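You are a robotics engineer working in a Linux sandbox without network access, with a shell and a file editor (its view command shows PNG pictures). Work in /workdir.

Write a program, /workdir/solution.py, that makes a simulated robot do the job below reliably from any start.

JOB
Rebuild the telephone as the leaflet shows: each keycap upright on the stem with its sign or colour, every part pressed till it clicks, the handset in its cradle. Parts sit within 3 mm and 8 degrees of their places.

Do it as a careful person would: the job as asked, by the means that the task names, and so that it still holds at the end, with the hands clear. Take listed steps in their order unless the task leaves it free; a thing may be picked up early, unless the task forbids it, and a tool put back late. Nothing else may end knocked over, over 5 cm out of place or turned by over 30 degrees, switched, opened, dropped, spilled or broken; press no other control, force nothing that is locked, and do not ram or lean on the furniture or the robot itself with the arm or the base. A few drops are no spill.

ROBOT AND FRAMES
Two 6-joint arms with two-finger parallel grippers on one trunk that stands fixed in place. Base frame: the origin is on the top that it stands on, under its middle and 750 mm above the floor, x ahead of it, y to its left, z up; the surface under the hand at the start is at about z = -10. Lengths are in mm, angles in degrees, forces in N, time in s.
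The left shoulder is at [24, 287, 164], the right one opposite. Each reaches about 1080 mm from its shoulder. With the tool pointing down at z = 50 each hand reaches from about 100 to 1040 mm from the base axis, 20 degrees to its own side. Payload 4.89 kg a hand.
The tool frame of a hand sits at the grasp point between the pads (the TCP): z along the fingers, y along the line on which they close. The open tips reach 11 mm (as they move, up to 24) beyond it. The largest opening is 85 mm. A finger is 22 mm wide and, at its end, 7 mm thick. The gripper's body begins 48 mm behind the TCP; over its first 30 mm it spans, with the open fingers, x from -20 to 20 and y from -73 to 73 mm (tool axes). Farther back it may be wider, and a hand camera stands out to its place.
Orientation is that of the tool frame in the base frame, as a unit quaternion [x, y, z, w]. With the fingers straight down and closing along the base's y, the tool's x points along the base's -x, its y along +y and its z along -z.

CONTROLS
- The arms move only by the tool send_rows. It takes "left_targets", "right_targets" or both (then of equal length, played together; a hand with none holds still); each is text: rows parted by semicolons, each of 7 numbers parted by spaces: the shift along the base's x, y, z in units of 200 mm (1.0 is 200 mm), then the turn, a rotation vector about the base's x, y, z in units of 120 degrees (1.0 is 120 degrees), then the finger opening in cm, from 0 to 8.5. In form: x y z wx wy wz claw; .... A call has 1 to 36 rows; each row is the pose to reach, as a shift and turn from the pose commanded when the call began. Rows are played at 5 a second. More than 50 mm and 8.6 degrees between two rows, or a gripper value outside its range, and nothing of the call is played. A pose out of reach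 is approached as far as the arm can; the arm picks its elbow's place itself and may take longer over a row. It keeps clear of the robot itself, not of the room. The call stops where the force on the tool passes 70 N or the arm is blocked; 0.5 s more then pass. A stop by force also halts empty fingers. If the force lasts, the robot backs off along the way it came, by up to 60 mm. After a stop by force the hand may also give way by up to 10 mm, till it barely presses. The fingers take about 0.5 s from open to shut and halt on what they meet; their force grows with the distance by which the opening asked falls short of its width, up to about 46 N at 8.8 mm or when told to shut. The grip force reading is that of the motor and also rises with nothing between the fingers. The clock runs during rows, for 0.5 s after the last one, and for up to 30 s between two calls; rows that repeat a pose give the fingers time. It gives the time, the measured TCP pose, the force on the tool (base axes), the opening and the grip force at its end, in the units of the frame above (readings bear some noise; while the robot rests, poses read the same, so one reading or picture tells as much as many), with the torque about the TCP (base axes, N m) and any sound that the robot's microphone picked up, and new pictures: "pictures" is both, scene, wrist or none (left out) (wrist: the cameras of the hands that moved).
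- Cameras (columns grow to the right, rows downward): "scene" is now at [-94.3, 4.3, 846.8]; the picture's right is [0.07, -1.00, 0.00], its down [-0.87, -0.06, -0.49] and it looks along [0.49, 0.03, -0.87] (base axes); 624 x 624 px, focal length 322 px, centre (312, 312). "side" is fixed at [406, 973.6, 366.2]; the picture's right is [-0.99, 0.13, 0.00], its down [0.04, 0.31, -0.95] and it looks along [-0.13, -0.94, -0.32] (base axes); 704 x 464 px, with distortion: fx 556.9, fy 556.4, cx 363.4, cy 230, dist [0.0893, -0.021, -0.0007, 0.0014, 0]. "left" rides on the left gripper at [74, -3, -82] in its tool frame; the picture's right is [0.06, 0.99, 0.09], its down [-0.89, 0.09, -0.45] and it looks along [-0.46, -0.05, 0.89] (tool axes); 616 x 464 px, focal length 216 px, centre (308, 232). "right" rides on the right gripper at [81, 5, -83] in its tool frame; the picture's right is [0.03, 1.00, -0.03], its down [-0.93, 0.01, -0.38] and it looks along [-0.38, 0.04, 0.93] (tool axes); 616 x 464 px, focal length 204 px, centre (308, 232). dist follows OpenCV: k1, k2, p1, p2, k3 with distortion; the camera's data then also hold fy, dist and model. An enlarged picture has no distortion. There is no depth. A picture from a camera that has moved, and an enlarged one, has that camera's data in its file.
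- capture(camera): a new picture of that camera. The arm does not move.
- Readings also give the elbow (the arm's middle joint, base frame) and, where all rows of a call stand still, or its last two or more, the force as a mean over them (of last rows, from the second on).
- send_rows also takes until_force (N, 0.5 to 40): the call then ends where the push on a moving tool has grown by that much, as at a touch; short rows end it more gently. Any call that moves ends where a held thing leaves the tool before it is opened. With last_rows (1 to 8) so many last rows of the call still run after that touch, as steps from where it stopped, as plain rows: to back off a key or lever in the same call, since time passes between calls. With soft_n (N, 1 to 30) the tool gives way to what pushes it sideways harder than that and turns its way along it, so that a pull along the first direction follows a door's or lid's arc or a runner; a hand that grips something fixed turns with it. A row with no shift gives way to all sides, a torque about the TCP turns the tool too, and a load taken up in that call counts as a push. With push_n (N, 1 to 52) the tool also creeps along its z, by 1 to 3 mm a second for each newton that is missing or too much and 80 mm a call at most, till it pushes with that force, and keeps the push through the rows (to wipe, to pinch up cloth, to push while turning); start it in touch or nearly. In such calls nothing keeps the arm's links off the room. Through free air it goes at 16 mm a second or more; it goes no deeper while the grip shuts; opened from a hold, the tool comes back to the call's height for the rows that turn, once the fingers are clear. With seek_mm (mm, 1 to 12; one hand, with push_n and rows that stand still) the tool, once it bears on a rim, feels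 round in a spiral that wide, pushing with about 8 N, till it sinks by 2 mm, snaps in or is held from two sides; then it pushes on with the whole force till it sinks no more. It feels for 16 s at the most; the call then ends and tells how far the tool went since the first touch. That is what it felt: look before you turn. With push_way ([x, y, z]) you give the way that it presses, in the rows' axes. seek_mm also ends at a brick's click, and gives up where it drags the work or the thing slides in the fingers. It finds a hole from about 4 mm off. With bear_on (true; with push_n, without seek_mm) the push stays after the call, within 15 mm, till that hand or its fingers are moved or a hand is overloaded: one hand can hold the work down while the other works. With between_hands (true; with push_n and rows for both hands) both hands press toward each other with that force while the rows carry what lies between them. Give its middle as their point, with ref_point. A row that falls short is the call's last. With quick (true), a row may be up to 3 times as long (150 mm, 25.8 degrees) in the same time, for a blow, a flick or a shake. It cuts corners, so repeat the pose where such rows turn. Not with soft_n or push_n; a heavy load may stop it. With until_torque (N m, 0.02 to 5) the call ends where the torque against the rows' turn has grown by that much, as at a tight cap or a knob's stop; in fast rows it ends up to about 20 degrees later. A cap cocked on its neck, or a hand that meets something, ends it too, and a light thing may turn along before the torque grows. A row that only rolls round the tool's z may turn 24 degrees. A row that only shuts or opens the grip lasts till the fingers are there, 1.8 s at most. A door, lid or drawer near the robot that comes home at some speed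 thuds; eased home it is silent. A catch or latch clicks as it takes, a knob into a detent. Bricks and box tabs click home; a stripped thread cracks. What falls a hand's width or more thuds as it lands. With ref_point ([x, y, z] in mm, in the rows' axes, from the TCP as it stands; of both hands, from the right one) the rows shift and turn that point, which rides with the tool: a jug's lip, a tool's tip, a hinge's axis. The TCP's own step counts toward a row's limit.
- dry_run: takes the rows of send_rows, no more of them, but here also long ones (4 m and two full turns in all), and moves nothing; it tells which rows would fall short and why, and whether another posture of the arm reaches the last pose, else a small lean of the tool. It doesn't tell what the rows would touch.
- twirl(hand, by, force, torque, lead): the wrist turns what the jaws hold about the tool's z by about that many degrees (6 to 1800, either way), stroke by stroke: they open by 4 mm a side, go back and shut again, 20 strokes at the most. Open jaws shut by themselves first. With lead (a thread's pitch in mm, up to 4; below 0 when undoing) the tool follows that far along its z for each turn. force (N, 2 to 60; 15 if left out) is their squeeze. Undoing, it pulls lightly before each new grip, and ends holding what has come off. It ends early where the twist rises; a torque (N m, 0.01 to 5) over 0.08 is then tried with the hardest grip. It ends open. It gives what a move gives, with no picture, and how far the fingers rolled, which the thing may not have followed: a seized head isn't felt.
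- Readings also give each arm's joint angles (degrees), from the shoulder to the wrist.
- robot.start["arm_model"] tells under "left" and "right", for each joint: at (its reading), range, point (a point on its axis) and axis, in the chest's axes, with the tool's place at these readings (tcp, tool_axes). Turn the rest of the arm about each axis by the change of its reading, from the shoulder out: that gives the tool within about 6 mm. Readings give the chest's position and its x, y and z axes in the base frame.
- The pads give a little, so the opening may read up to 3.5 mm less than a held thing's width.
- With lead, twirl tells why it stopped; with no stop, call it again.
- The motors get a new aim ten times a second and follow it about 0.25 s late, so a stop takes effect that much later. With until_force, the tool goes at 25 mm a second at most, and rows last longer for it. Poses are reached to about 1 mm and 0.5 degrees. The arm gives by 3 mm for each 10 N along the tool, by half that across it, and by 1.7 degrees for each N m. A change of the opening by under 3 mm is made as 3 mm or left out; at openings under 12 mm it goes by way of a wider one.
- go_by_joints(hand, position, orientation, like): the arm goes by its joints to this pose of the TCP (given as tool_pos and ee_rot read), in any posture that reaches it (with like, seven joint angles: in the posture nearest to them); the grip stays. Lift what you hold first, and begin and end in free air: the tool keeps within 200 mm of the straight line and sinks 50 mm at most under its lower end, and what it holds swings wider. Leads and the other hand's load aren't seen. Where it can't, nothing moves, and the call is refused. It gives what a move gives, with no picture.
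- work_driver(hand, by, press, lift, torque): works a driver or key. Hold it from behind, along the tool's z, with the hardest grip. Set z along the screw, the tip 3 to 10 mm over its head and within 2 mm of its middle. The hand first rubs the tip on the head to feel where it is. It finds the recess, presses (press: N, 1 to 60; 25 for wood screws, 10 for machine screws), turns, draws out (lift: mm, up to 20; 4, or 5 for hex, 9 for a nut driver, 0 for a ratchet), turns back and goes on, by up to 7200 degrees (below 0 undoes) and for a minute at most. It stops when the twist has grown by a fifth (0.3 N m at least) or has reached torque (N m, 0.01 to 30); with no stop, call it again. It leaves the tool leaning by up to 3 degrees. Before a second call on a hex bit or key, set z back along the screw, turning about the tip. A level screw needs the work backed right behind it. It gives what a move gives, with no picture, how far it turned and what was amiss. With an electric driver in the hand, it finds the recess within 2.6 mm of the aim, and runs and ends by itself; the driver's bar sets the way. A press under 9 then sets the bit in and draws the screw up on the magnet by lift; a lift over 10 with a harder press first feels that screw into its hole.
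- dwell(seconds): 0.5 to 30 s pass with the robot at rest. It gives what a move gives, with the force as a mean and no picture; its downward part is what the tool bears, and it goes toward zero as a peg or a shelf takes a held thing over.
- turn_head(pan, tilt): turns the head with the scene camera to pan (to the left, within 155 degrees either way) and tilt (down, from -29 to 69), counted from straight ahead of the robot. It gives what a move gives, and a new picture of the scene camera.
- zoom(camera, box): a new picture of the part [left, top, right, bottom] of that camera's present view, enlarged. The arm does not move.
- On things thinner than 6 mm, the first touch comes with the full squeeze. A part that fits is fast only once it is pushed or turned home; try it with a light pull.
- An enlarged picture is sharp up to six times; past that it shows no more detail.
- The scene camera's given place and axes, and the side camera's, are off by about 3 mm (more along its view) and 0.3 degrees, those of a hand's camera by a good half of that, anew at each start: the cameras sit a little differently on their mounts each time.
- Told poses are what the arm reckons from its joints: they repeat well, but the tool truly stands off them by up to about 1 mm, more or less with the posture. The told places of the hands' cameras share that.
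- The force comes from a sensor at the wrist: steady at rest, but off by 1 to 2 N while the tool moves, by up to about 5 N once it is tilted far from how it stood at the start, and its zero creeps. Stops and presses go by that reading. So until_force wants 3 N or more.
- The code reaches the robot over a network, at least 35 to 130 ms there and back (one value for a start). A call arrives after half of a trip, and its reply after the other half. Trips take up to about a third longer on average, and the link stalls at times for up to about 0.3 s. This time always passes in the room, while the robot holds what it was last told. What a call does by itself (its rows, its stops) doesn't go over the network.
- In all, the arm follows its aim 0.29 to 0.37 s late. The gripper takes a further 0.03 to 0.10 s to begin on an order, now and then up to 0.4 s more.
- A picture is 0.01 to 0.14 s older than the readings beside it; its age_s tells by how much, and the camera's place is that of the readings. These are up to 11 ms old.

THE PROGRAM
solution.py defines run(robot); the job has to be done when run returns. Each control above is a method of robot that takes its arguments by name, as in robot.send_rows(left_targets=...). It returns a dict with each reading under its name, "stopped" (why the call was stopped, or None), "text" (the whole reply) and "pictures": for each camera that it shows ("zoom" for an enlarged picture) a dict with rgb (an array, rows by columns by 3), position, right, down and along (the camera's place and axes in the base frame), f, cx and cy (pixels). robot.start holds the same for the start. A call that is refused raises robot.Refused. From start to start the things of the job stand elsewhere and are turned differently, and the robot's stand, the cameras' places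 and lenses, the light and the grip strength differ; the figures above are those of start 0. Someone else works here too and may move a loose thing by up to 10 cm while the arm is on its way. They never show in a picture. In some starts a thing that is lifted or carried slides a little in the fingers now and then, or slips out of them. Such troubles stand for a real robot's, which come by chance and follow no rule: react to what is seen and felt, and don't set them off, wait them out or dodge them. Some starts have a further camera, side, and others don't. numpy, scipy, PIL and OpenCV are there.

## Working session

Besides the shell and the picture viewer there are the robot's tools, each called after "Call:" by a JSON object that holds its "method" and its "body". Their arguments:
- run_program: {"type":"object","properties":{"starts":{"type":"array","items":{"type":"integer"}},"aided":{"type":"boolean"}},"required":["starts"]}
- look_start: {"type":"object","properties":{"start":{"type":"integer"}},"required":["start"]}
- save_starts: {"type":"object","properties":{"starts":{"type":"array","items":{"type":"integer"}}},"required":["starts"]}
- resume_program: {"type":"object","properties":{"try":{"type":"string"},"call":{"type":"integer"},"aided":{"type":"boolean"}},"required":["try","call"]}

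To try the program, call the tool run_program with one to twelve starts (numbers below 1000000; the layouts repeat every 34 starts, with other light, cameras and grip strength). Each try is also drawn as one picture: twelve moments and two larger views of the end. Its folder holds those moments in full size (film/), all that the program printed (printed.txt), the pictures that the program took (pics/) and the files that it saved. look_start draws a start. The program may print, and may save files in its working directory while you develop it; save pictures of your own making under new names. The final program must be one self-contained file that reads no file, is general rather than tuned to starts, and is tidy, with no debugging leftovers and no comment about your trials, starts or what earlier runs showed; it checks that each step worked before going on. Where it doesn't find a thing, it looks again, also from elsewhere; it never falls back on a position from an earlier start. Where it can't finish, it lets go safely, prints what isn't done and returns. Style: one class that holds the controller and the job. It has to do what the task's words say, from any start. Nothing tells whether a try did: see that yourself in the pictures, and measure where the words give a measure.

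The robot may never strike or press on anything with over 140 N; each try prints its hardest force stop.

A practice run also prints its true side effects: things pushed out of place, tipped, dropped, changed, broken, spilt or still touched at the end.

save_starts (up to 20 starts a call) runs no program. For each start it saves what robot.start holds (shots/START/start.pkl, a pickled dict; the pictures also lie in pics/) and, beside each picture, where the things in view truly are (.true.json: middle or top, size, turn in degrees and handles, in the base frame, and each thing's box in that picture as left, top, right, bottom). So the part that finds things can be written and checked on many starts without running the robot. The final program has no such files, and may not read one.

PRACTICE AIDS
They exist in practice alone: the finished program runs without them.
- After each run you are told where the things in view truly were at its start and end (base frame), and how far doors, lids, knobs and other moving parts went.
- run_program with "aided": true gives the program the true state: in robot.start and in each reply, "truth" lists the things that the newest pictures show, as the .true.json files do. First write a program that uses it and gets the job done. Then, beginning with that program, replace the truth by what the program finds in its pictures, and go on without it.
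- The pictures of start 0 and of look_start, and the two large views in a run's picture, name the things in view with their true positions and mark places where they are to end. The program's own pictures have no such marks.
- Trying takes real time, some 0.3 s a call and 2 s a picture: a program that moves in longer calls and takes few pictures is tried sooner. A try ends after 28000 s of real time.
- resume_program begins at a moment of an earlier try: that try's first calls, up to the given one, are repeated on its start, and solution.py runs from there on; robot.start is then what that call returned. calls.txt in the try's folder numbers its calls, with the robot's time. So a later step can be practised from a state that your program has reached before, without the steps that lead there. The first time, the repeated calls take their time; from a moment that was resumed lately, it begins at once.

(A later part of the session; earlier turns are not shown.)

```bash
cd /workdir && cat src/g_job.py
```

```text
# ---------------------------------------------------------------------------------- the job

CRUISE = 64  # height of the fingertips over the table on the way
GAPE = 9  # how much wider than a part the fingers open to take it
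RELEASE = 4  # and to let go of it
BERTH = 12  # room that is kept round a moving arm
PROUD = 3  # the most that a part stands over its seat before it clicks
REGRIP = 35  # cost of putting a part down to take it anew
PATIENCE = 8  # setbacks with one part before the job is given up
LEANS = range(-45, 61, 15)


class Rebuilder:
    """Holds the controller and the job.

    A step that did not work raises RuntimeError, or LookupError if the map has to be made anew.
    """

    def __init__(self, robot):
        self.robot = robot
        self.mishaps = LookupError, RuntimeError, ValueError, robot.Refused
        self.reading = dict(robot.start)
        self.sounds = ""
        self.hand = "left"
        self.aims = {hand: self.tool(hand) for hand in SIDES}
        self.openings = dict.fromkeys(SIDES, 85.0)
        self.cameras = {hand: view_of(robot.start["pictures"][hand]) for hand in SIDES}
        self.mounts = {hand: inverse(self.tool(hand)) @ self.cameras[hand].pose for hand in SIDES}
        self.corrections = {}
        self.table_tones = {}
        self.level = -5.0
        self.table = self.leaflet = self.phone = self.scale = None
        self.pad_colours = self.parts = self.held = None
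        self.loose = {}
        self.seated = {}
        self.mirages = []
        self.bad_stances = []
        self.setbacks = Counter()
        self.map_in_doubt = True

    # ------------------------------------------------------------------------------ moving

    def tool(self, hand=None):
        hand = hand or self.hand
        turn = Rotation.from_quat(self.reading[f"{hand}_ee_rot"]).as_rotvec(degrees=True)
        return frame(self.reading[f"{hand}_tool_pos"], turn)

    @property
    def aim(self):
        return self.aims[self.hand]

    @property
    def width(self):
        return self.reading[f"{self.hand}_gripper_width"]

    @property
    def upward_force(self):
        return self.reading[f"{self.hand}_wrist_force"][2]

    @property
    def cruising_level(self):
        return self.level + CRUISE + (self.held.part.sag if self.held else 0)

    def height_over(self, pose):
        return self.tool()[2, 3] - pose[2, 3]

    def send(self, poses, opening=None, **options):
        """Play poses as rows.  Returns why they were stopped, or None."""
        if opening is not None:
            self.openings[self.hand] = opening
        far_round = max(gap(self.aim, pose)[1] for pose in poses) > 170
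        for chunk in itertools.batched(poses, 20 if far_round else 36):
            rows = [[*(pose - self.aim)[:3, 3] / 200, *turn_of(pose @ inverse(self.aim)) / 120,
                     self.openings[self.hand] / 10] for pose in chunk]
            text = ";".join(" ".join(f"{number:.5f}" for number in row) for row in rows)
            reply = self.robot.send_rows(**{f"{self.hand}_targets": text}, **options)
            self.reading.update(reply)
            self.sounds += f" {reply.get('heard') or ''}"
            self.aims[self.hand] = self.tool() if reply["stopped"] else chunk[-1]
            if self.held and self.width < 4:
                self.held = None
                raise LookupError("it has slipped out of the fingers")
            if reply["stopped"]:
                return reply["stopped"]
        return None

    def move(self, poses, opening=None):
        """Play poses on a way where nothing should stop the tool."""
        if stopped := self.send(poses, opening):
            raise RuntimeError(stopped)

    def go(self, poses, opening=None):
        """Move through free air, come to rest, and check that the tool has arrived."""
        self.move([*poses, poses[-1], poses[-1]], opening)
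        distance, angle = gap(self.tool(), self.aim)
        if distance > 3 or angle > 2:
            self.shun(self.aim)
            self.aims[self.hand] = self.tool()
            raise RuntimeError("the arm fell short")
        error = inverse(self.aim) @ self.tool()
        self.aims[self.hand] = self.aim @ frame(error[:3, 3] / 3, turn_of(error) / 3)

    def travel(self, goal, opening=None):
        """Go to a pose above the work, on a way that keeps clear of everything."""
        blocks = self.surroundings(self.hand) + [floor(self.cruising_level - 12 - BERTH)]
        carried = self.carried_balls(self.width if opening is None else opening)
        start, end = stances_of(self.hand, [self.aim, goal])
        chain = route(start, end, lambda way: clearance(self.hand, way, carried, blocks) - BERTH)
        if chain is None:
            self.shun(goal)
            raise RuntimeError("there is no free way")
        stances = np.vstack([sweep(self.hand, *leg) for leg in itertools.pairwise(chain)])
        self.go(poses_of(self.hand, stances), opening)

    def rise(self, height):
        self.move(line(self.aim, raised(self.aim, height), 25))

    def set_fingers(self, opening):
        self.move([self.aim] * 2, opening)

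    def park(self):
        """Stand the arm upright over its foot, out of the head camera's view."""
        if gap(self.aim, PARKED[self.hand])[0] > 5:
            self.travel(PARKED[self.hand], 20)

    def take_hand(self, hand):
        if hand != self.hand:
            self.park()
            self.hand = hand

    # ------------------------------------------------------------------------------ obstacles

    def carried_balls(self, opening):
        """The hand and what it holds, in the tool's frame."""
        if not self.held:
            return hand_balls(opening)
        spots = apply(inverse(self.held.grip), footprint(self.held.part))
        return np.vstack([hand_balls(opening), np.column_stack([spots, np.full(len(spots), 4)])])

    def surroundings(self, hand):
        """What stands tall round an arm: the rest of the robot, the leaflet and the walls."""
        other, = set(SIDES) - {hand}
        stance = stances_of(other, PARKED[other] if self.table else self.aims[other])
        upper, lower, tool, _ = arm_balls(other, stance, np.array(
            [(0.0, 0, -10, 60), (20, 0, -90, 100), (0, 0, -200, 70)]))
        blocks = robot_blocks() + [block(frame(ball[:3]), [(0, 0, 0)], ball[3] + 15)
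                                   for ball in (*upper[0], *lower[0, ::2], *tool[0])]
        if self.table:
            edge, width = self.table
            blocks += [block(edge, [(15, -2e3, 0), (2e3, 2e3, 2e3)], 0),
                       block(edge, [(-2e3, -width / 2 - 10, 0), (0, -2e3, 2e3)], 0)]
            edge, width = self.leaflet
            leaning = edge @ frame(turn=(0, 26, 0))
            blocks += [block(leaning, [(0, -width / 2, 0), (20, width / 2, 345)], 5),
                       block(edge, [(0, -width / 2, 0), (200, width / 2, 2)], 0)]
        return blocks

    def work_blocks(self, apart_from):
        """The table, the telephone and all parts but one."""
        blocks = [floor(self.level)]
        blocks += [block(self.phone, self.scale * solid, 1.5) for solid in (BODY, *RIMS)]
        placed = [(name, pose, 2.5) for name, pose in self.loose.items()]
        placed += [(name, self.phone @ seat, 0.3) for name, seat in self.seated.items()]
        return blocks + [block(pose, solid, margin) for name, pose, margin in placed
                         if name != apart_from for solid in self.parts[name].solids]

    # ------------------------------------------------------------------------------ looking

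    def picture(self, camera, box):
        reply = self.robot.zoom(camera=camera, box=[float(side) for side in box])
        view = view_of(reply["pictures"]["zoom"])
        if camera in SIDES:
            view.pose = self.tool() @ self.mounts[camera]
            fingers = finger_balls(self.width)
            view.blinds = list(zip(apply(self.tool(), fingers[:, :3]), fingers[:, 3]))
        view.pose = view.pose @ self.corrections.get(camera, flat())
        return view

    def close_up(self, point, span):
        """The hand camera's picture of about this many mm round a point."""
        whole = self.cameras[self.hand]
        whole.pose = self.tool() @ self.mounts[self.hand]
        size = np.array(whole.rgb.shape[1::-1])
        half = size / 2 * np.clip(span * density_at(whole, point) / size[1], 1 / 6, 1)
        middle = np.clip(project(whole, point), half, size - half)
        return self.picture(self.hand, [*middle - half, *middle + half])

    def panorama(self, camera, factor, rows):
        """Enlarged pictures of some rows of a camera's view, joined into one."""
        size = np.tile(self.cameras[camera].rgb.shape[1::-1], 2) / factor
        tiles = [[self.picture(camera, size * (column, row, column + 1, row + 1))
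                  for column in range(factor)] for row in rows]
        view = tiles[0][0]
        view.rgb = np.vstack([np.hstack([tile.rgb for tile in row]) for row in tiles])
        return view

    def phone_mark(self):
        """The flat figure by which the telephone is measured, and the tone that sets it off."""
        if "face plate" in self.seated:
            return LABEL + self.seated["face plate"][:3, 3] / self.scale, LIGHTER
        return BOARD, GREENER

    def calibrate_hand_camera(self):
        """Look at the telephone from several sides, heights and leans, and make the views agree."""
        centre = apply(self.phone, self.scale * BOARD.mean(axis=0))
        blocks = self.surroundings(self.hand) + self.work_blocks(None)
        views, stops = [], []
        for roll, distance, lean in ((-80, 250, 0), (-80, 105, 0), (0, 115, -25), (80, 105, 0)):
            poses = vantages(centre, distance, [lean])
            stances = stances_of(self.hand, poses)
            cramped = np.maximum(10 - clearance(self.hand, stances, hand_balls(32), blocks), 0)
            costs = abs(stances[:, 5] - roll) + 100 * cramped + self.aversion(self.hand, stances)
            self.travel(poses[costs.argmin()], 32)
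            if not views:
                self.table_tones[self.hand] = table_tone(self.close_up(centre, np.inf), self.level)
            views.append(self.close_up(centre, 240))
            stops.append(self.aim)
        first, rough = not self.corrections, self.phone
        try:
            correction, self.phone, self.scale = calibrate(views, rough, self.scale, first)
        except self.mishaps:
            for pose in stops:
                self.shun(pose)
            raise
        self.corrections[self.hand] = correction
        if first:
            self.level = self.phone[2, 3] - self.scale * DECK_HEIGHT
            self.parts = catalogue(self.scale, self.pad_colours)
            self.calibrate_head_camera(rough)

    def calibrate_head_camera(self, rough_phone):
        """Shift the head camera, and what it has seen, until the telephone is where it shows it."""
        view = self.cameras["scene"]

        def seen_at(pose, z):
            return onto_level(view, project(view, pose[:3, 3]), z)[0]

        def amended(pose):
            return flat(*seen_at(pose, self.level) + shift, yaw_of(pose))

        shift = self.phone[:3, 3] - seen_at(rough_phone, self.phone[2, 3])
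        self.corrections["scene"] = frame(shift @ view.pose[:3, :3])
        self.loose = {name: amended(pose) for name, pose in self.loose.items()}
        self.leaflet = amended(self.leaflet[0]), self.leaflet[1]

    def track_phone(self, part):
        """Measure the telephone anew, by the mark that is nearest to a part's seat."""
        mark, contrast = self.phone_mark()
        mark = self.scale * (mark if part.stem is None else part.stem)
        view = self.close_up(apply(self.phone, mark.mean(axis=0)), 1.5 * norm(np.ptp(mark, axis=0)))
        if part.stem is None:
            pose, share = fit_outline(view, [mark], self.phone, contrast, (5, 3, 1.5, 1))
        else:
            pose = align(view, [mark], self.phone, LIGHTER, 6)
            pose, share = fit_outline(view, [mark], pose, LIGHTER, (0.8, 0.6), (0, 1), halo=1.5)
        if share < (0.52 if part.stem is None else 0.7):
            raise LookupError("the telephone is not where it was")
        self.phone = pose

    def survey(self):
        """Map the table with the head camera; a hand's camera helps if it misses the telephone."""
        self.park()
        view = self.panorama("scene", 6, (1.5, 2.5, 3.5))
        chart = chart_of(view, table_tone(view, self.level), (380, 0, self.level), (1000, 1800))
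        self.table = self.table or find_table(chart)
        self.leaflet = self.leaflet or find_leaflet(self.cropped(chart))
        second_looks = self.hand_charts([(310, y) for y in (0, -150, 150)], 250)
        for look in itertools.chain([self.cropped(chart)], second_looks):
            if found := find_phone(look, *self.phone_mark(), self.scale):
                break
        else:
            raise LookupError("the telephone is not in sight")
        self.phone, self.scale = found
        if not self.parts:
            self.pad_colours = read_pads(look.view, look.table, self.phone, self.scale)
            self.parts = catalogue(self.scale, self.pad_colours)
        self.loose = self.find_parts(chart, self.mirages)

    def cropped(self, chart):
        """Leave only the table top in a map, without what the leaflet covers."""
        edge, width = self.table
        keep_within(chart, apply(edge, rectangle(850, width - 10, 0, -430)))
        if self.leaflet:
            edge, width = self.leaflet
            face = apply(edge @ frame(turn=(0, -62, 0)), rectangle(365, width + 10, 0, 180))
            rays = (face - chart.eye) / np.minimum(face[:, 2:] - chart.eye[2], -30)
            keep_within(chart, chart.eye + rays * (self.level - chart.eye[2]), keep=False)
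        return chart

    def find_parts(self, chart, refuted=()):
        """Poses of the loose parts that a map shows, unless two close looks have refuted them."""
        view, deck = chart.view, [block(self.phone, self.scale * BODY, 0)]

        def under(patch):
            on_deck = onto_level(view, project(view, patch.pose[:3, 3]), self.phone[2, 3] + 10)[0]
            top = on_deck if distance_to(deck, on_deck - (0, 0, 15)) < 0 else patch.pose[:3, 3]
            return flat(*top - (0, 0, 10), yaw_of(patch.pose))

        small = [(family, under(patch)) for family in CONTRASTS for patch in
                 patches(chart, family, 10, (70, 1300), bridged=3 if family == "neutral" else 5)
                 if patch.sides[0] < 45]
        large = [("face plate", under(patch)) for patch in
                 patches(chart, "neutral", 10, (400, 1700), bridged=7) if patch.sides[0] > 50]
        large.append(("handset", match_shape(chart, self.parts["handset"])))
        readings = [examine(view, self.parts, family, pose, 8, tipped=pose[2, 3] < self.level + 10)
                    for family, pose in small]
        readings += [(name, *fit_large(view, self.parts[name], pose)) for name, pose in large]
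< truncated lines 309-407 >
....aversion(hand, stances), np.inf)

    def best_grip(self, part, pose):
        """The handiest grip on a part.  A direct one reaches its seat, or can roll a tipped one."""
        best, lift = SimpleNamespace(cost=np.inf, direct=False), raised if part.sag else backed
        for (reluctance, yaws, width, shift), hand in itertools.product(part.grips, SIDES):
            if best.cost < reluctance:
                break
            yaws, leans = np.array(list(itertools.product(yaws, LEANS))).T
            grips = np.array([grip_pose(part.hold, *angles, shift) for angles in zip(yaws, leans)])
            taking = stances_of(hand, pose @ grips)
            costs = (reluctance + self.effort(hand, taking)
                     + self.hindrance(hand, pose @ grips, width + GAPE, part, lift))
            if part.pitch:
                onward = np.zeros((1, len(grips)))
                direct = ((yaws % 180 == 0) & np.isin(leans - np.copysign(90, leans), LEANS)
                          & ((grips[:, 0, 2] < 0) | (part.pitch == 180)))
                costs += np.where(direct, 0, REGRIP + 0.8 * abs(leans))
            else:
                goals = np.array([self.phone @ seat @ grips for seat in part.seats])
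                onward = self.hindrance(hand, goals, width + RELEASE, part).reshape(len(goals), -1)
                onward += duration(taking, stances_of(hand, goals).reshape(len(goals), -1, 6))
                least = onward.min(axis=0)
                direct = (least < REGRIP) & (abs(leans) <= 30) & (reluctance < MAKESHIFT)
                costs += np.where(direct, least, REGRIP) + 0.8 * abs(leans)
            index = costs.argmin()
            if costs[index] < best.cost:
                best = SimpleNamespace(
                    part=part, hand=hand, grip=grips[index], width=width, lift=lift,
                    cost=costs[index], play=1.8 if reluctance < MAKESHIFT else width / 2,
                    direct=direct[index], seat=part.seats[onward[:, index].argmin()])
        return best

    # ------------------------------------------------------------------------------ handling

    def choose(self, part):
        """The grip to take on a loose part, and the pose from which the hand goes down to it."""
        pose = self.loose[part.name] = self.resting(self.loose[part.name])
        choice = self.best_grip(part, pose)
        if choice.cost == np.inf:
            raise RuntimeError("no hand can get at it")
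        return choice, choice.lift(pose @ choice.grip, CRUISE)

    def approach(self, part):
        """Bring a hand over a part and measure it from there.  Returns the grip to take."""
        seen = None
        for _ in range(8):
            if part.name not in self.loose:
                self.search(part)
            choice, above = self.choose(part)
            distance, angle = gap(above, self.aim)
            if seen == part.name and choice.hand == self.hand and distance < 25 and angle < 12:
                return choice
            self.take_hand(choice.hand)
            self.travel(above, choice.width + GAPE)
            if not (seen := self.measure(part)):
                self.shun(above)
                raise LookupError("it is not where it was")
        raise LookupError("it cannot be made out")

    def resting(self, pose):
        """The same pose at the height of the table or of the deck, whichever is nearer."""
        drops = pose[2, 3] - np.array([self.level, self.phone[2, 3]])
        return raised(pose, -min(drops, key=abs))

    def pick(self, choice):
        """Close the fingers on a part, measure it between them and lift it."""
        part = choice.part
        goal = self.loose[part.name] @ choice.grip
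        above, near = (choice.lift(goal, height) for height in (45, part.height + 3))
        self.go(line(self.aim, above) + line(above, near, 16), choice.width + GAPE)
        if self.send(line(self.aim, goal, 5) + [goal], until_force=8):
            self.shun(goal)
            raise LookupError("the fingers came down on something")
        self.set_fingers(0)
        if abs(self.width - choice.width) > choice.play:
            self.shun(goal)
            self.set_fingers(choice.width + GAPE)
            raise LookupError("the fingers did not close on it squarely")
        self.held, choice.width = choice, self.width
        del self.loose[part.name]
        choice.grip = choice.grip @ frame((inverse(goal) @ self.tool())[:3, 3] * (1, 0, 1))
        if choice.direct:
            choice.grip = self.seen_grip()
        self.lift()

    def lift(self):
        """Raise the held part, after the least shift that brings it out from under the robot."""
        tall, low = self.surroundings(self.hand), self.work_blocks(None)[1:]
        heights = np.linspace(15, CRUISE + self.held.part.sag, 8)
        carried = self.carried_balls(self.width)

        def cost(start):
            way_up = [self.held.lift(start, height) for height in heights]
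            stances = stances_of(self.hand, [start, *way_up])
            return (gap(start, self.aim)[0] / 5
                    + max(8 - clearance(self.hand, stances[1:], carried, tall).min(), 0)
                    + max(-clearance(self.hand, stances[:1], carried, low)[0], 0))

        shifts = [(0, 0, 0), *np.vstack([circle(radius, 1.5, 8) for radius in (10, 20, 30, 45)])]
        start = min((flat(*shift) @ self.aim for shift in shifts), key=cost)
        if gap(start, self.aim)[0] > 1:
            self.move(line(self.aim, start, 10))
        self.move(line(self.aim, self.held.lift(self.aim, heights[-1]), 25))

    def press(self, force):
        """Push down until a click or this force, then ease off.  Returns whether it clicked."""
        zero = self.upward_force - STIFFNESS * self.height_over(self.aim)
        for _ in range(4):
            missing = force - (self.upward_force - zero)
            if "snap" in self.sounds or missing < 4:
                break
            self.send(line(self.aim, raised(self.aim, -missing / STIFFNESS), 3))
        self.send(line(self.aim, raised(self.aim, self.height_over(self.aim) - 0.5)))
        return "snap" in self.sounds

    def let_go(self):
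        self.held = None
        self.set_fingers(self.width + RELEASE)

    def insert(self):
        """Carry the held part to its seat, push it home and let go."""
        part, seat, grip = self.held.part, self.held.seat, self.held.grip
        height = CRUISE + part.sag - self.scale * DECK_HEIGHT
        aside = flat(*-part.aside * grip[:2, 0])
        self.travel(raised(self.phone @ seat @ aside @ grip, height))
        if gap(self.seen_grip(), grip)[0] > 0.8 or abs(self.width - self.held.width) > 1.2:
            raise RuntimeError("it has slid in the fingers")
        self.track_phone(part)
        goal = self.phone @ seat @ grip
        if part.aside:
            self.travel(raised(goal, height))
        self.sounds = ""
        if self.slip_on(goal, height - 8) and part.clicks and self.press(30):
            self.seated[part.name] = seat
        elif not (0.4 if part.clicks else -2) < self.height_over(goal) < PROUD:
            self.shun(goal)
            raise LookupError("it does not slip onto its seat")
        self.let_go()
        self.rise(max(height, part.height + 15))
        if "pop" in self.sounds:
            self.seated.pop(part.name, None)
        if part.name not in self.seated:
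            self.press_from_above(part, seat)

    def slip_on(self, goal, height):
        """Lower the held part with a light push; while it hangs up, try a little to each side."""
        depth = 1 if self.held.part.clicks else -3
        for offset in [(0, 0, 0), *circle(1, 0, 6)[[0, 2, 4, 1, 3, 5]]]:
            above, lowest = (flat(*offset) @ raised(goal, z) for z in (height, depth))
            self.send(line(self.aim, above) + line(above, lowest, 5), until_force=5)
            if self.height_over(goal) > 15:
                return False
            if self.height_over(goal) < PROUD or self.press(17) or self.height_over(goal) < PROUD:
                return True
            self.rise(4)
            height = self.height_over(goal)
        return False

    def press_from_above(self, part, seat):
        """Feel with shut fingers that a part lies on its seat, and press harder than a grip can."""
        poses = self.phone @ seat @ [grip_pose(part.height, yaw, 0) for yaw in range(0, 360, 90)]
        costs = (self.hindrance(self.hand, poses, 0, part)
                 + self.effort(self.hand, stances_of(self.hand, poses)))
        goal = poses[costs.argmin()]
        self.travel(raised(goal, 25), 0)
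        self.sounds = ""
        self.send(line(self.aim, raised(goal, -5), 4), until_force=6)
        offset = abs(self.height_over(goal))
        if not (offset < 4 and self.press(56) if part.clicks else offset < 2):
            raise LookupError("it is not home")
        self.seated[part.name] = seat
        self.rise(25)

    def lay_down(self):
        """Lower what the hand holds until it touches, and let go."""
        if self.held:
            depth = (self.aim @ inverse(self.held.grip))[2, 3] - self.level + 1
            self.send(line(self.aim, raised(self.aim, -depth), 3),
                      until_force=12 if self.held.part.sag else 5)
            self.let_go()
            self.rise(CRUISE)

    def set_down(self):
        """Put the held part on a free place of the table, where it is handy to take again."""
        part, grip, opening = self.held.part, self.held.grip, self.held.width + GAPE
        places = np.array([flat(x, y, self.level, yaw) for x in range(140, 560, 30)
                           for y in range(-510, 511, 30) for yaw in range(0, 360, 45)])
        blocks = self.surroundings(self.hand) + self.work_blocks(part.name)[1:]
        if self.map_in_doubt:
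            blocks.append(block(self.phone, self.scale * BODY, 90))
        stances = stances_of(self.hand, places @ grip)
        for place in places[(self.effort(self.hand, stances) + abs(stances[:, 4]) / 20).argsort()]:
            if (distance_to(blocks, apply(place, footprint(part))).min() > 22
                    and self.hindrance(self.hand, place @ grip, opening, part)[0] < 10
                    and self.best_grip(part, place).direct):
                break
        else:
            raise RuntimeError("there is no room to put it down")
        self.travel(raised(place @ grip, CRUISE + part.sag))
        self.loose[part.name] = place
        self.lay_down()

    def stand_up(self, part):
        """Roll what may be this part, tipped over, by quarter turns until it stands upright."""
        handled = False
        for _ in range(8):
            form = next((name for name in reversed(self.loose) if name in part.forms), None)
            if part.name in self.loose or not form or not self.hover(self.loose[form][:3, 3], 150):
                return
            seen = self.measure(self.parts[form])
            if handled and not seen:
                raise LookupError("it has rolled away")
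            if seen in part.forms:
                choice, above = self.choose(self.parts[seen])
                self.take_hand(choice.hand)
                self.travel(above, choice.width + GAPE)
                self.pick(choice)
                if choice.direct:
                    choice.grip = rolled(choice.part, choice.grip)
                self.set_down()
                handled = True

    def free_hand(self):
        """Undo an unfinished grip, lift the hand clear of the work, and put down what it holds."""
        short = self.cruising_level + FINGERTIP - self.aim[2, 3]
        if short > 0:
            if not self.held and self.width > self.openings[self.hand] + 0.7:
                self.let_go()
            self.rise(short + 5)
        if self.held:
            self.set_down()

    def take_stock(self):
        """Look at everything if in doubt, and calibrate what is not calibrated yet."""
        if "scene" not in self.cameras:
            self.clear_view()
        if self.map_in_doubt:
            self.survey()
            self.map_in_doubt = False
        for hand in sorted(SIDES, key=lambda hand: -SIDES[hand] * self.phone[1, 3]):
            if hand not in self.corrections:
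                self.take_hand(hand)
                self.calibrate_hand_camera()

    def mount(self, name):
        """Bring one part from wherever it lies to its seat."""
        for _ in range(3):
            self.pick(self.approach(self.parts[name]))
            if self.held.direct:
                return self.insert()
            self.set_down()
        raise RuntimeError("no grip on it reaches its seat")

    def clear_view(self):
        """Draw both hands back over the leaflet's top, stand the arms up and look down."""
        for self.hand in SIDES:
            x, _, z = self.aim[:3, 3]
            self.go(line(self.aim, flat(min(480 - x, 0), 0, max(400 - z, 0)) @ self.aim), 20)
        for self.hand in SIDES:
            self.park()
        self.cameras["scene"] = view_of(self.robot.turn_head(pan=0, tilt=66)["pictures"]["scene"])

    def next_part(self, names):
        """Of the parts of one step, the handiest; one that keeps failing has to wait."""
        def cost(name):
            if name not in self.loose:
                return np.inf
            return self.best_grip(self.parts[name], self.resting(self.loose[name])).cost

        return min(names, key=lambda name: (self.setbacks[name] // 3, cost(name)))

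    def work(self):
        """Mount the parts step by step, and take stock anew after each setback."""
        name = "telephone"
        for step in STEPS:
            while missing := [part for part in step if part not in self.seated]:
                try:
                    self.free_hand()
                    self.take_stock()
                    name = self.next_part(missing)
                    self.mount(name)
                    self.bad_stances.clear()
                except self.mishaps as mishap:
                    print(f"{name}: {mishap}")
                    self.setbacks[name] += 1
                    self.map_in_doubt |= isinstance(mishap, LookupError) or self.setbacks[name] > 1
                    if self.setbacks[name] > PATIENCE:
                        return
                    if self.setbacks[name] > 1:
                        self.shun(self.aim)

    def rebuild(self):
        """Do the job, leave both arms standing clear with empty hands, and report."""
        self.work()
        for action in (self.free_hand, self.lay_down, self.park):
            try:
                action()
            except self.mishaps as mishap:
                print(f"{self.hand} arm: {mishap}")
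        missing = [name for step in STEPS for name in step if name not in self.seated]
        print(f"Not mounted: {', '.join(missing)}." if missing else "The telephone is rebuilt.")


def run(robot):
    Rebuilder(robot).rebuild()
```

```bash
cd /workdir && sed -n 305,410p src/g_job.py; cat src/d_vision.py
```

```text
        large.append(("handset", match_shape(chart, self.parts["handset"])))
        readings = [examine(view, self.parts, family, pose, 8, tipped=pose[2, 3] < self.level + 10)
                    for family, pose in small]
        readings += [(name, *fit_large(view, self.parts[name], pose)) for name, pose in large]
        return {name: pose for name, pose, certainty in sorted(readings, key=lambda entry: entry[2])
                if certainty > SURE and name not in self.seated
                and sum(name == other and gap(pose, place)[0] < 6 for other, place in refuted) < 2}

    def hover(self, point, distance):
        """Bring a hand camera over a point of the table.  Returns whether one can get there."""
        poses, outlooks = vantages(point, distance, (10, 30), ahead=25), []
        low = self.work_blocks(None) if self.parts else []
        for hand in SIDES:
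            tall, stances = self.surroundings(hand), stances_of(hand, poses)
            free = clearance(hand, stances, hand_balls(32), tall + low) > 5
            sight = distance_to(tall, (point + (poses @ self.mounts[hand])[:, :3, 3]) / 2)
            costs = self.effort(hand, stances) + self.aversion(hand, stances) - sight.clip(max=50)
            outlooks += [(cost, hand, pose) for cost, pose in zip(costs[free], poses[free])]
        if outlooks:
            _, hand, pose = min(outlooks, key=lambda outlook: outlook[0])
            self.take_hand(hand)
            self.travel(pose, 32)
        return bool(outlooks)

    def hand_charts(self, places, distance):
        """Maps of one place after the other, as a hand camera shows them."""
        for point in np.array([(x, y, self.level) for x, y in places]):
            if self.hover(point, distance):
                view = self.panorama(self.hand, 3, (0, 1))
                if self.hand not in self.table_tones:
                    self.table_tones[self.hand] = table_tone(view, self.level)
                yield self.cropped(chart_of(view, self.table_tones[self.hand], point, (480, 480)))

    def search(self, part):
        """Find a part that has tipped over, or that something hides from the head camera."""
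        edge, width = self.leaflet
        places = [(80, 0), (190, -570), (190, 570), (10, 90), (10, -90)]
        places += [apply(edge, (40, side * (width / 2 + 50), 0))[:2] for side in (-1, 1)]
        places += itertools.product((220, 440), (-400, -130, 130, 400))
        charts = self.hand_charts(places, 150)
        self.stand_up(part)
        while part.name not in self.loose:
            if not (chart := next(charts, None)):
                self.mirages.clear()
                raise LookupError("it is nowhere to be seen")
            for name, pose in self.find_parts(chart).items():
                known = any(gap(pose, other)[0] < 10 for other in self.loose.values())
                if not (known and self.parts[name].pitch):
                    self.loose[name] = pose
            self.stand_up(part)

    def measure(self, part):
        """Look closely where a part should be and correct the map.  Returns what lies there."""
        guess = self.loose.pop(part.name)
        view = self.close_up(apply(guess, (0, 0, part.height)), 1.2 * np.ptp(footprint(part)) + 28)
        if part.colour == "dark":
            name, pose, certainty = part.name, *fit_large(view, part, guess)
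        else:
            name, pose, certainty = examine(view, self.parts, FAMILIES[part.colour], guess, 14,
                                            tipped=part.pitch > 0)
        if certainty < SURE:
            self.mirages.append((part.name, guess))
            return None
        if name in self.loose and {name, part.name} <= set(LETTERING):
            self.loose[part.name] = self.loose[name]
        self.loose[name] = pose
        return name

    def seen_grip(self):
        """The tool's pose on the held part, as its lettering or label shows it."""
        part, pose = self.held.part, self.tool() @ inverse(self.held.grip)
        top, certainty = apply(pose, (0, 0, part.height)), 1.0
        if part.name in LETTERING:
            yaws = np.arange(-2, 2.1, 0.5)
            (certainty, pose), = match_sign(self.close_up(top, 0), [part], pose, 4, yaws, 5)
        elif part.name == "face plate":
            pose, certainty = fit_label(self.close_up(top, 100), pose, self.scale, (4, 1.5, 0.8))
        if certainty < 0.65:
            raise RuntimeError("it has slid in the fingers")
        return inverse(pose) @ self.tool()

    # ------------------------------------------------------------------------------ choosing grips

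    def effort(self, hand, stances):
        """Roughly the seconds it takes to bring a hand to these stances."""
        return duration(stances, stances_of(hand, self.aims[hand])) + 8 * (hand != self.hand)

    def shun(self, pose):
        """Note a tool pose at which a step did not work, so that another is tried next."""
        self.bad_stances.append((self.hand, stances_of(self.hand, pose)))

    def aversion(self, hand, stances):
        """A cost for the stances above, at or below those that are shunned."""
        return 20 * sum(duration((stances - bad) * (1, 1, 0, 1, 1, 1), 0) < 0.35
                        for owner, bad in self.bad_stances if owner == hand)

    def hindrance(self, hand, poses, opening, part, lift=raised):
        """A cost for each tool pose: nothing in the open, infinite where the hand does not fit."""
        stances, carried = stances_of(hand, poses), hand_balls(opening)
        way_in = stances_of(hand, [lift(poses, height) for height in (0, CRUISE / 2, CRUISE)])
        room = clearance(hand, way_in, carried, self.surroundings(hand)).reshape(3, -1).min(axis=0)
        fits = (room > 0) & (clearance(hand, stances, carried, self.work_blocks(part.name)) > 0)
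        return np.where(fits, np.maximum(20 - room, 0) + self.aversion(hand, stances), np.inf)

    def best_grip(self, part, pose):
        """The handiest grip on a part.  A direct one reaches its seat, or can roll a tipped one."""

# ---------------------------------------------------------------------------------- pictures

def view_of(picture):
    """A picture with its camera matrix, the camera's pose, and balls that block its sight."""
    pose = frame(picture["position"])
    axes = np.column_stack([picture["right"], picture["down"], picture["along"]])
    pose[:3, :3] = Rotation.from_matrix(axes).as_matrix()
    lens = np.array([[picture["f"], 0, picture["cx"] - 0.5],
                     [0, picture["f"], picture["cy"] - 0.5], [0, 0, 1]])
    return SimpleNamespace(rgb=np.uint8(picture["rgb"]), lens=lens, pose=pose, blinds=[])


def project(view, points):
    rays = apply(inverse(view.pose), points) @ view.lens.T
    return rays[..., :2] / np.maximum(rays[..., 2:], 1.0)


def in_sight(view, points):
    """Which points lie well inside the picture, and behind none of its blinds."""
    pixels, rays = project(view, points), points - view.pose[:3, 3]
    seen = ((pixels > 6) & (pixels < np.array(view.rgb.shape[1::-1]) - 7)).all(axis=1)
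    for centre, radius in view.blinds:
        seen &= norm(np.cross(rays, centre - view.pose[:3, 3])) > radius * norm(rays)
    return seen


def onto_level(view, pixels, z):
    """Where the rays through these pixels meet the level z."""
    pixels = np.atleast_2d(pixels)
    rays = np.column_stack([pixels, np.ones(len(pixels))]) @ (
        view.pose[:3, :3] @ inverse(view.lens)).T
    return view.pose[:3, 3] + rays * (z - view.pose[2, 3]) / np.minimum(rays[:, 2:], -1e-3)


def rectify(view, pose, size, density):
    """The x-y plane of a pose as seen from straight above, at so many pixels per mm."""
    width, height = (int(round(side * density)) for side in size)
    plane = np.array([[1, 0, -(width - 1) / 2], [0, -1, (height - 1) / 2], [0, 0, 0],
                      [0, 0, density]]) / density
    warp = view.lens @ (inverse(view.pose) @ pose)[:3] @ plane
    return np.float32(cv2.warpPerspective(view.rgb, warp, (width, height),
                                          flags=cv2.INTER_LINEAR | cv2.WARP_INVERSE_MAP))


def density_at(view, point):
    """Pixels per mm at a point."""
    return view.lens[0, 0] / max(apply(inverse(view.pose), point)[2], 1.0)


def sample(view, pixels):
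    return cv2.remap(view.rgb, np.float32(pixels), None, cv2.INTER_LINEAR,
                     borderMode=cv2.BORDER_REPLICATE)


def tones(rgb):
    """Warmth, greenness and lightness on a log scale; shade changes only the last."""
    logs = np.log(np.asarray(rgb, np.float32) + 4)
    return logs @ np.float32([[1, -0.5, 1 / 3], [0, 1, 1 / 3], [-1, -0.5, 1 / 3]])


def outline(view, solids, pose, spacing):
    """Points (in the solids' own frame) on their joint silhouette, and its outward normals."""
    flats = [project(view, apply(pose, solid)).astype(np.float32) for solid in solids]
    hulls = [cv2.convexHull(pixels, returnPoints=False)[:, 0] for pixels in flats]
    points, normals = [], []
    for own, (solid, pixels, hull) in enumerate(zip(solids, flats, hulls)):
        others = [flats[k][hulls[k]] for k in range(len(solids)) if k != own]
        for first, second in zip(hull, np.roll(hull, -1)):
            side = pixels[second] - pixels[first]
            count = min(int(round(norm(side) / spacing)), 80)
            for share in (np.arange(count) + 0.5) / max(count, 1):
                pixel = (pixels[first] + share * side).tolist()
                if all(cv2.pointPolygonTest(other, pixel, True) < -3 for other in others):
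                    points.append(solid[first] + share * (solid[second] - solid[first]))
                    normals.append(np.array([side[1], -side[0]]) / norm(side))
    return np.reshape(points, (-1, 3)), np.reshape(normals, (-1, 2))


def find_edges(view, solids, pose, contrast, reach):
    """Search across a silhouette for the steepest outward fall of the tone 'contrast'."""
    points, normals = outline(view, solids, pose, 6)
    seen = in_sight(view, apply(pose, points))
    points, normals = points[seen], normals[seen]
    pixels = project(view, apply(pose, points))
    if not len(points):
        return SimpleNamespace(points=points, normals=normals, pixels=pixels, sought=0)
    half = max(reach * density_at(view, pose[:3, 3]), 2.0) + 4
    steps = np.arange(-half, half + 0.1, 0.5)
    across = pixels[:, None] + normals[:, None] * steps[:, None]
    along = (normals[:, ::-1] * (1, -1))[:, None]
    strips = [sample(view, across + along * k) for k in range(-2, 3)]
    profile = tones(np.mean(strips, axis=0)) @ contrast
    fall = -ndimage.gaussian_filter1d(profile, 2.4, axis=1, order=1)[:, 8:-8]
    best = fall.argmax(axis=1)
    rows, peak = np.arange(len(best)), np.clip(best, 1, fall.shape[1] - 2)
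    before, top, after = (fall[rows, peak + k] for k in (-1, 0, 1))
    offset = steps[peak + 8] + 0.25 * (before - after) / np.minimum(before - 2 * top + after, -1e-9)
    found = (best == peak) & (top > 0.008)
    return SimpleNamespace(points=points[found], normals=normals[found], sought=len(points),
                           pixels=(pixels + normals * offset[:, None])[found])


def edge_misses(view, edges, pose, scale=1.0):
    """How far, in pixels, the found edges lie from the model's."""
    return ((project(view, apply(pose, edges.points * scale)) - edges.pixels)
            * edges.normals).sum(axis=1)


def fit_outline(view, solids, pose, contrast, reaches, freedoms=(0, 1, 5), halo=0):
    """Move convex solids until their silhouette lies on the picture's edges.

    Blur may grow or shrink the silhouette all round by up to 'halo' pixels.
    Returns the pose and the share of the silhouette that agrees with the picture.
    """
    def misses(x):
        return edge_misses(view, edges, nudge(pose, freedoms, x[1:])) + halo * np.tanh(x[0])

    for reach in reaches:
        edges = find_edges(view, solids, pose, contrast, reach)
        if len(edges.points) < 8:
            return pose, 0.0
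        slack = max(0.4, 0.2 * reach * density_at(view, pose[:3, 3]))
        best = least_squares(lambda x: np.append(misses(x), 0.02 * x), np.zeros(len(freedoms) + 1),
                             loss="cauchy", f_scale=slack, max_nfev=15).x
        share = (abs(misses(best)) < max(1.5, 2 * slack)).sum() / edges.sought
        pose = nudge(pose, freedoms, best[1:])
    return pose, share


def align(view, solids, pose, contrast, reach):
    """Shift a silhouette to where all its sides show an edge, so that no inner edge misleads."""
    points, normals = outline(view, solids, pose, 4)
    shifts = reach * np.mgrid[-1:1:49j, -1:1:49j, :1].reshape(3, -1).T
    pixels = project(view, apply(pose, points + shifts[:, None]))
    inner, outer = (tones(sample(view, pixels + step * normals)) for step in (-2.5, 2.5))
    votes = np.arcsinh((inner - outer) @ contrast / 0.1).sum(axis=1)
    return pose @ frame(shifts[votes.argmax()])
```

```bash
cd /workdir && cat src/c_parts.py; cat dev/ld.py; cat build.sh; cat dev/trace.py
```

```text
# ---------------------------------------------------------------------------------- the telephone
# Nominal shapes; the common scale is measured at the start.  The telephone's frame lies on its
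# deck at the stem of key 2, with x along a row of keys and y toward the coloured row.  A part's
# frame lies under its middle and is turned like the telephone's when the part is seated.

DECK_HEIGHT = 32
BODY = np.vstack([rectangle(210, 215, z, -37, 2) for z in (-DECK_HEIGHT, 0)])
RIMS = [np.vstack([rectangle(56, 56, z, -109, y) for z in (0, 8)]) for y in (-70, 74)]
BOARD = rectangle(120.4, 171.9, 0, 0, -8.25)
LABEL = rectangle(66.3, 10.4, 17.1)
HOOK_STEM = np.vstack([rectangle(8, 5, 0), rectangle(8, 5, 4.8), rectangle(6, 3, 6)])
SHAFT = np.vstack([circle(4, 0), circle(4, 5), circle(3, 6)])
PADS = [(x, 60, 0) for x in (-42, -14, 14, 42)]
WORDS = {"red": "HELP", "blue": "DESK", "green": "MAID", "yellow": "FOOD"}
DIGITS = "123456789*0#"
STEPS = [list(WORDS.values()), list(DIGITS[:6]), list(DIGITS[6:]), ["face plate"],
         ["knob", "hook cap"], ["handset"]]

# Warmth and greenness of the pads, counted from the table's own.
HUES = {"red": (1.15, -0.4), "blue": (-0.75, 0), "green": (0.13, 0.5), "yellow": (1.55, 0.45),
        "neutral": (0.3, 0)}
FAMILIES = {"red": "warm", "yellow": "warm", "orange": "warm", "blue": "blue", "green": "green",
            "neutral": "neutral"}
CONTRASTS = {"warm": WARMER, "blue": -WARMER, "green": GREENER, "neutral": WARMER}

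# Pitch and yaw that lay a small part on another face.
FACES = {"side": (90, 90), "end": (90, 0), "top": (180, 90)}

# Grips of this reluctance only serve to fetch a part out of a tight spot.
MAKESHIFT = 70
OFF_MIDDLE = {0: 0, -4: 30, 4: 30, -8: MAKESHIFT, 8: MAKESHIFT}


def catalogue(scale, pad_colours):
    """Every part by its name, and the forms in which the small ones can lie tipped over.

    grips: (reluctance, yaws of the hand on it, width between the fingers, shift off the middle)
    hold: height of the fingertips on it
    turns: yaws at which it fits its seat
    stem: what it is pushed onto, if its seat is to be measured by that
    aside: how far it has to be drawn back for the hand's camera to see its seat
    sag: how much lower it may hang if it turns in the fingers
    forms: names of its tipped forms
    pitch: how far a form is tipped toward its x
    """
    parts = {}

    def add(name, colour, solids, grips, seat=(0, 0), turns=(0,), hold=4.5, stem=None, aside=0,
            sag=0, forms=(), pitch=0):
        grips = [(reluctance + extra, [*yaws, *np.add(yaws, 180)], scale * width, shift)
                 for reluctance, yaws, width in grips for shift, extra in OFF_MIDDLE.items()
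                 if not (shift and reluctance == MAKESHIFT)]
        parts[name] = SimpleNamespace(
            name=name, colour=colour, scale=scale, solids=[scale * solid for solid in solids],
            height=scale * np.vstack(solids)[:, 2].max(), hold=scale * hold, grips=sorted(grips),
            seats=[flat(scale * seat[0], scale * seat[1], 0, turn) for turn in turns],
            stem=None if stem is None else stem + (*seat, 0), aside=aside, sag=sag, forms=forms,
            pitch=pitch, clicks=name != "handset")

    def add_forms(kind, colour, solid):
        for face, (pitch, yaw) in FACES.items():
            points = apply(frame(turn=(0, pitch, 0)) @ flat(yaw=yaw), solid)
            size = np.ptp(points, axis=0)
            points -= points.min(axis=0) + size * (0.5, 0.5, 0)
            add(f"{kind} on its {face}", colour, [points], [(0, [0], size[1]), (20, [90], size[0])],
                pitch=pitch)
        return [f"{kind} on its {face}" for face in FACES]

    def add_cap(name, kind, colour, sides, reluctances, seat, **traits):
        slant = np.degrees(np.arctan2(*sides))
        grips = [(reluctances[0], [90], sides[0]), (reluctances[1], [0], sides[1]),
                 (MAKESHIFT, [-slant, slant], np.hypot(*sides))]
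        add(name, colour, [cap(*sides)], grips, seat, forms=add_forms(kind, colour, cap(*sides)),
            **traits)

    for colour, pad in zip(pad_colours, PADS):
        add_cap(WORDS[colour], f"{FAMILIES[colour]} key", colour, (18, 14), (20, 0), pad)
    for index, sign in enumerate(DIGITS):
        row, column = divmod(index, 3)
        add_cap(sign, "ivory key", "neutral", (18, 14), (0, 20), (32 * (column - 1), -25.5 * row))
    sheet = np.vstack([rectangle(120.4, 171.6, z, 0, -38.6) for z in (0, 3)])
    add("face plate", "dark", [sheet, rounded(80, 16, 0, 17, 2)], [(0, [0], 16)], (0, 30),
        hold=7, aside=80, sag=55)
    knob = np.vstack([circle(9, 0), circle(9, 10.8), circle(5, 13.8)])
    add("knob", "orange", [knob], [(0, range(0, 180, 30), 18)], (0, 93.2), range(0, 360, 45),
        stem=SHAFT, aside=20, forms=add_forms("knob", "orange", knob))
    add_cap("hook cap", "hook cap", "neutral", (26, 16), (4, 0), (-109, 2), turns=(90, 270),
            stem=HOOK_STEM, aside=20)
    ends = [rounded(43, 43, 0, 30, 7, y) for y in (-72, 72)]
    add("handset", "dark", ends + [rounded(30.5, 154, 19, 34.3, 7)], [(0, [90], 32)], (-109, 2),
        (0, 180), hold=17, aside=50, sag=60)
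    return parts


def footprint(part):
    """Points all over the ground that a part covers."""
    corners = np.vstack(part.solids)
    xs, ys = (np.linspace(low, high, int((high - low) / 20) + 2)
              for low, high in zip(corners.min(axis=0)[:2], corners.max(axis=0)))
    return np.array([(x, y, 0) for x in xs for y in ys])

import glob,pickle,sys,time
sys.path.insert(0,'/workdir/tmp')
from mont import mont
exec(''.join(open(f).read() for f in sorted(glob.glob('/workdir/src/*.py'))))
def load(run):
    return pickle.load(open(f'/workdir/runs/{run}/pics.pkl','rb'))
def bgr(a): return np.ascontiguousarray(np.clip(a,0,255).astype(np.uint8)[...,::-1])
RUNS=['006_start0','006_start10']+['008_start%d'%k for k in (1,2,3,4,6,8,11,12,16,18)]
def canvas(run):
    import os
    f=f'/workdir/tmp/canvas_{run}.pkl'
    if os.path.exists(f):
        d=pickle.load(open(f,'rb')); return d
    P=load(run); full=[p for p in P if p['tag']=='full'][0]
    C=cv2.resize(full['rgb'],None,fx=6,fy=6,interpolation=cv2.INTER_CUBIC)
    for p in P:
        if p['tag']=='tile':
            A=np.float32([[1,0,full['cx']*6-p['cx']],[0,1,full['cy']*6-p['cy']]]).round()
            cv2.warpAffine(p['rgb'],A,C.shape[1::-1],dst=C,borderMode=cv2.BORDER_TRANSPARENT)
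    d=dict(full,rgb=C,f=full['f']*6,cx=full['cx']*6,cy=full['cy']*6)
    return d
def shrink(d,k):
    return dict(d,rgb=cv2.resize(d['rgb'],None,fx=1/k,fy=1/k,interpolation=cv2.INTER_AREA),f=d['f']/k,cx=d['cx']/k,cy=d['cy']/k)
def truth(run):
    import json
    s=int(run.split('start')[1])%34
    T={}
    for f in glob.glob(f'/workdir/shots/{s}/pics/*.true.json'):
        j=json.load(open(f))
        for t in (j if isinstance(j,list) else j['things']): T[t['name'].split()[0]]=t
    return T
COL=dict(table=(90,110,140),neutral=(255,255,255),warm=(255,100,0),blue=(0,0,255),green=(0,200,0),dark=(40,40,40),other=(0,160,160))
def paint(ch): return np.ascontiguousarray(np.rot90(bgr(sum(ch.masks[c][...,None]*np.array(COL[c]) for c in COL))))
def draw(v,solids,pose,im=None,gain=1,col=(0,255,255)):
    im=bgr(v.rgb*gain) if im is None else im
    pts,_=outline(v,solids,pose,4)
    for u in project(v,apply(pose,pts)).round().astype(int):
        if 0<=u[0]<im.shape[1] and 0<=u[1]<im.shape[0]: im[u[1],u[0]]=col
    return im
def v0(p):
    v=view_of(p); v.pose=v.pose@frame([-1.489,1.499,-0.169],[-0.103,-0.014,-0.136]); return v
np.set_printoptions(suppress=True,precision=2,linewidth=200)
def views(run):
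    V=[SimpleNamespace(**p) for p in pickle.load(open(glob.glob(f'/workdir/runs/{run}*/views.pkl' if not run[-1].isdigit() or 'start' not in run else f'/workdir/runs/{run}/views.pkl')[0],'rb'))]
    for v in V: v.rgb=cv2.imdecode(v.rgb,1)
    return V
def fake(s=0):
    return Rebuilder(SimpleNamespace(Refused=ValueError,start=pickle.load(open(f'/workdir/shots/{s}/start.pkl','rb'))))

def state(run,n):
    b=fake(int(run.split('start')[1])%34); b.__dict__.update(pickle.load(open(f'/workdir/runs/{run}/state{n}.pkl','rb'))); return b
_state0=state
def state(run,n):
    b=_state0(run,n); b.parts=catalogue(b.scale,b.pad_colours)
    if b.held: b.held.lift=raised if b.held.part.sag else backed
    return b
import __main__
class Refused(Exception): pass
__main__.Refused=Refused
import json
def pans(run):
    """all head panoramas of a run, from its pics folder"""
    out=[];cur=[]
    for f in sorted(glob.glob(f'/workdir/runs/{run}/pics/*zoom.json'),key=lambda f:int(f.split('/')[-1].split('_')[0])):
        j=json.load(open(f))
        if j['position'][2]>800 and abs(j['position'][1])<30: cur.append((f,j))
        if len(cur)==18: out.append(cur); cur=[]
    def make(cur):
        ims=[cv2.imread(f[:-4]+'png')[...,::-1] for f,_ in cur]
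        return view_of(dict(cur[0][1],rgb=np.vstack([np.hstack(ims[6*k:6*k+6]) for k in range(3)])))
    return [lambda c=c: make(c) for c in out]
def pan(name):
    v=pickle.load(open(f'/workdir/tmp/pans/{name}.pkl','rb')); v.rgb=cv2.imdecode(v.rgb,1); return v
def pannames(pat='*'): return [f.split('/')[-1][:-4] for f in sorted(glob.glob(f'/workdir/tmp/pans/{pat}.pkl'))]

def wrap(angle): return (angle + 180) % 360 - 180

_views,_pan=views,pan
def views(run):
    V=_views(run)
    for v in V:
        f=finger_balls(getattr(v,'width',16 if v.held else 32)); v.blinds=list(zip(apply(v.tool,f[:,:3]),f[:,3]))
    return V
def pan(n):
    v=_pan(n); v.blinds=[]; return v
#!/bin/bash
# build.sh [extra dev files]  -> solution.py
cd /workdir; cat src/*.py "$@" > solution.py; python -c "import ast;ast.parse(open('solution.py').read())"

# ======== development tracing
import time as _time, pickle as _pickle, traceback as _tb
np.set_printoptions(suppress=True, precision=2, linewidth=200)
_LOG=[]; _T0=_time.time(); _PICS=[]; _N=[0]; _TRUTH={}
def _p(*a):
    _LOG.append(' '.join(str(x) for x in a))
def _f(p): return '(%.1f %.1f %.1f|%.1f)'%(*p[:3,3],yaw_of(p))
def _wrapf(name,show):
    f=globals()[name]
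    def g(*a,**k):
        r=f(*a,**k)
        t=show(a,r)
        if t: _p('     ',name,t)
        return r
    globals()[name]=g
_wrapf('fit_outline',lambda a,r: _B[0]._in in('track_phone','seen_grip') and '%s d%s %.2f'%(_f(r[0]),_f(inverse(a[2])@r[0]),r[1]))
_wrapf('calibrate',lambda a,r: '%s %s phone %s s %.4f level %.2f'%(r[0][:3,3],turn_of(r[0]),_f(r[1]),r[2],r[1][2,3]-32*r[2]))
_wrapf('route',lambda a,r: len(r)>2 and 'via %d'%(len(r)-2))
class _Robot:
    def __init__(s,r): s._r=r; s.start=r.start; s.Refused=r.Refused
    def __getattr__(s,n):
        f=getattr(s._r,n)
        def g(**k):
            _N[0]+=1; r=f(**k)
            for t in r.get('truth') or []: _TRUTH[t['name'].split()[0]]=t
            if n=='send_rows':
                h='left' if 'left_targets' in k else 'right'
                _p('      #%d t=%.1f %s n=%d'%(_N[0],r['t'],h[0],k[h+'_targets'].count(';')+1),r[h+'_tool_pos'],'F',r[h+'_wrist_force'],'w',r[h+'_gripper_width'],r.get('heard') or '',r['stopped'] or '',{q:v for q,v in r.items() if q not in s.start and q not in('truth','heard') and 'allow' not in q and 'so far' not in q and 'mean' not in q} or '')
            return r
        return g
def _wrapm(name,show=lambda s,a,r:''):
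    f=getattr(Rebuilder,name)
    def g(s,*a,**k):
        _p('  >',name,*[getattr(x,'name',x) for x in a if isinstance(x,(str,int,float)) or hasattr(x,'name')]); s._in=name
        r=f(s,*a,**k)
        t=show(s,a,r)
        if t: _p('  <',name,t)
        return r
    setattr(Rebuilder,name,g)
for _n in 'mount insert set_down calibrate_hand_camera search press_from_above park check_hold track_phone press stand_up slip_on'.split():
    if hasattr(Rebuilder,_n): _wrapm(_n)
_wrapm('survey',lambda s,a,r:'phone %s s %.3f missing %s %s'%(_f(s.phone),s.scale,[n for n in s.parts if n not in s.loose and n not in s.seated and not s.parts[n].pitch],{n:_f(p) for n,p in s.loose.items()}))
_wrapm('approach',lambda s,a,r:'%s w %.1f lean %.0f cost %.1f direct %s'%(r.hand,r.width,np.degrees(np.arcsin(r.grip[2,0])),r.cost,r.direct))
_wrapm('measure')
_wrapf('examine',lambda a,r: _B[0]._in=='measure' and '%s %s %.3f'%(r[0],_f(r[1]),r[2]))
_wrapf('fit_large',lambda a,r: _B[0]._in=='measure' and '%s %.3f'%(_f(r[0]),r[1]))
_wrapm('pick',lambda s,a,r:'held %s'%_f(inverse(s.held.grip)))
_wrapm('seen_grip',lambda s,a,r:'%s d%.1f'%(_f(inverse(r)),gap(r,s.held.grip)[0]))
_pic=Rebuilder.picture
def _picture(s,c,b):
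    v=_pic(s,c,b)
    if c!='scene':
        _PICS.append(dict(n=_N[0],tag=getattr(s,'_in',''),hand=c,rgb=v.rgb,lens=v.lens,pose=v.pose,tool=s.tool(),width=s.width,phone=s.phone,scale=s.scale,level=s.level,held=s.held and (s.held.part.name,s.held.grip),seated=list(s.seated),truth=dict(_TRUTH)))
        _p('      pic %d #%d'%(len(_PICS)-1,_N[0]))
    return v
Rebuilder.picture=_picture
_print=print
def print(*a):
    if 'rebuilt' in str(a[0]): return
    _dump(); _p('!!!',*a); _print('#%d'%_N[0],*[str(x)[:90] for x in a])
_B=[]
def _dump():
    h=_B[0].held
    _pickle.dump({k:v for k,v in _B[0].__dict__.items() if k not in('robot','cameras','mishaps')}|{'held':h and SimpleNamespace(**{k:v for k,v in vars(h).items() if not callable(v)}),'reading':{k:v for k,v in _B[0].reading.items() if k!='pictures'},'truth':dict(_TRUTH)},open('state%d.pkl'%_N[0],'wb'))
def _main(b): b.rebuild()
def run(robot):
    b=Rebuilder(_Robot(robot)); _B.append(b)
    try: _main(b)
    except Exception: _dump(); _print(_tb.format_exc()[-600:])
    open('log.txt','w').write('\n'.join(_LOG)+'\n')
    for p in _PICS: p['rgb']=cv2.imencode('.png',p['rgb'])[1]
    _pickle.dump(_PICS,open('views.pkl','wb'))
    _print('seated %d t=%.0f real=%.0f cpu=%.0f'%(len(b.seated),b.reading['t'],_time.time()-_T0,_time.process_time()))
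```

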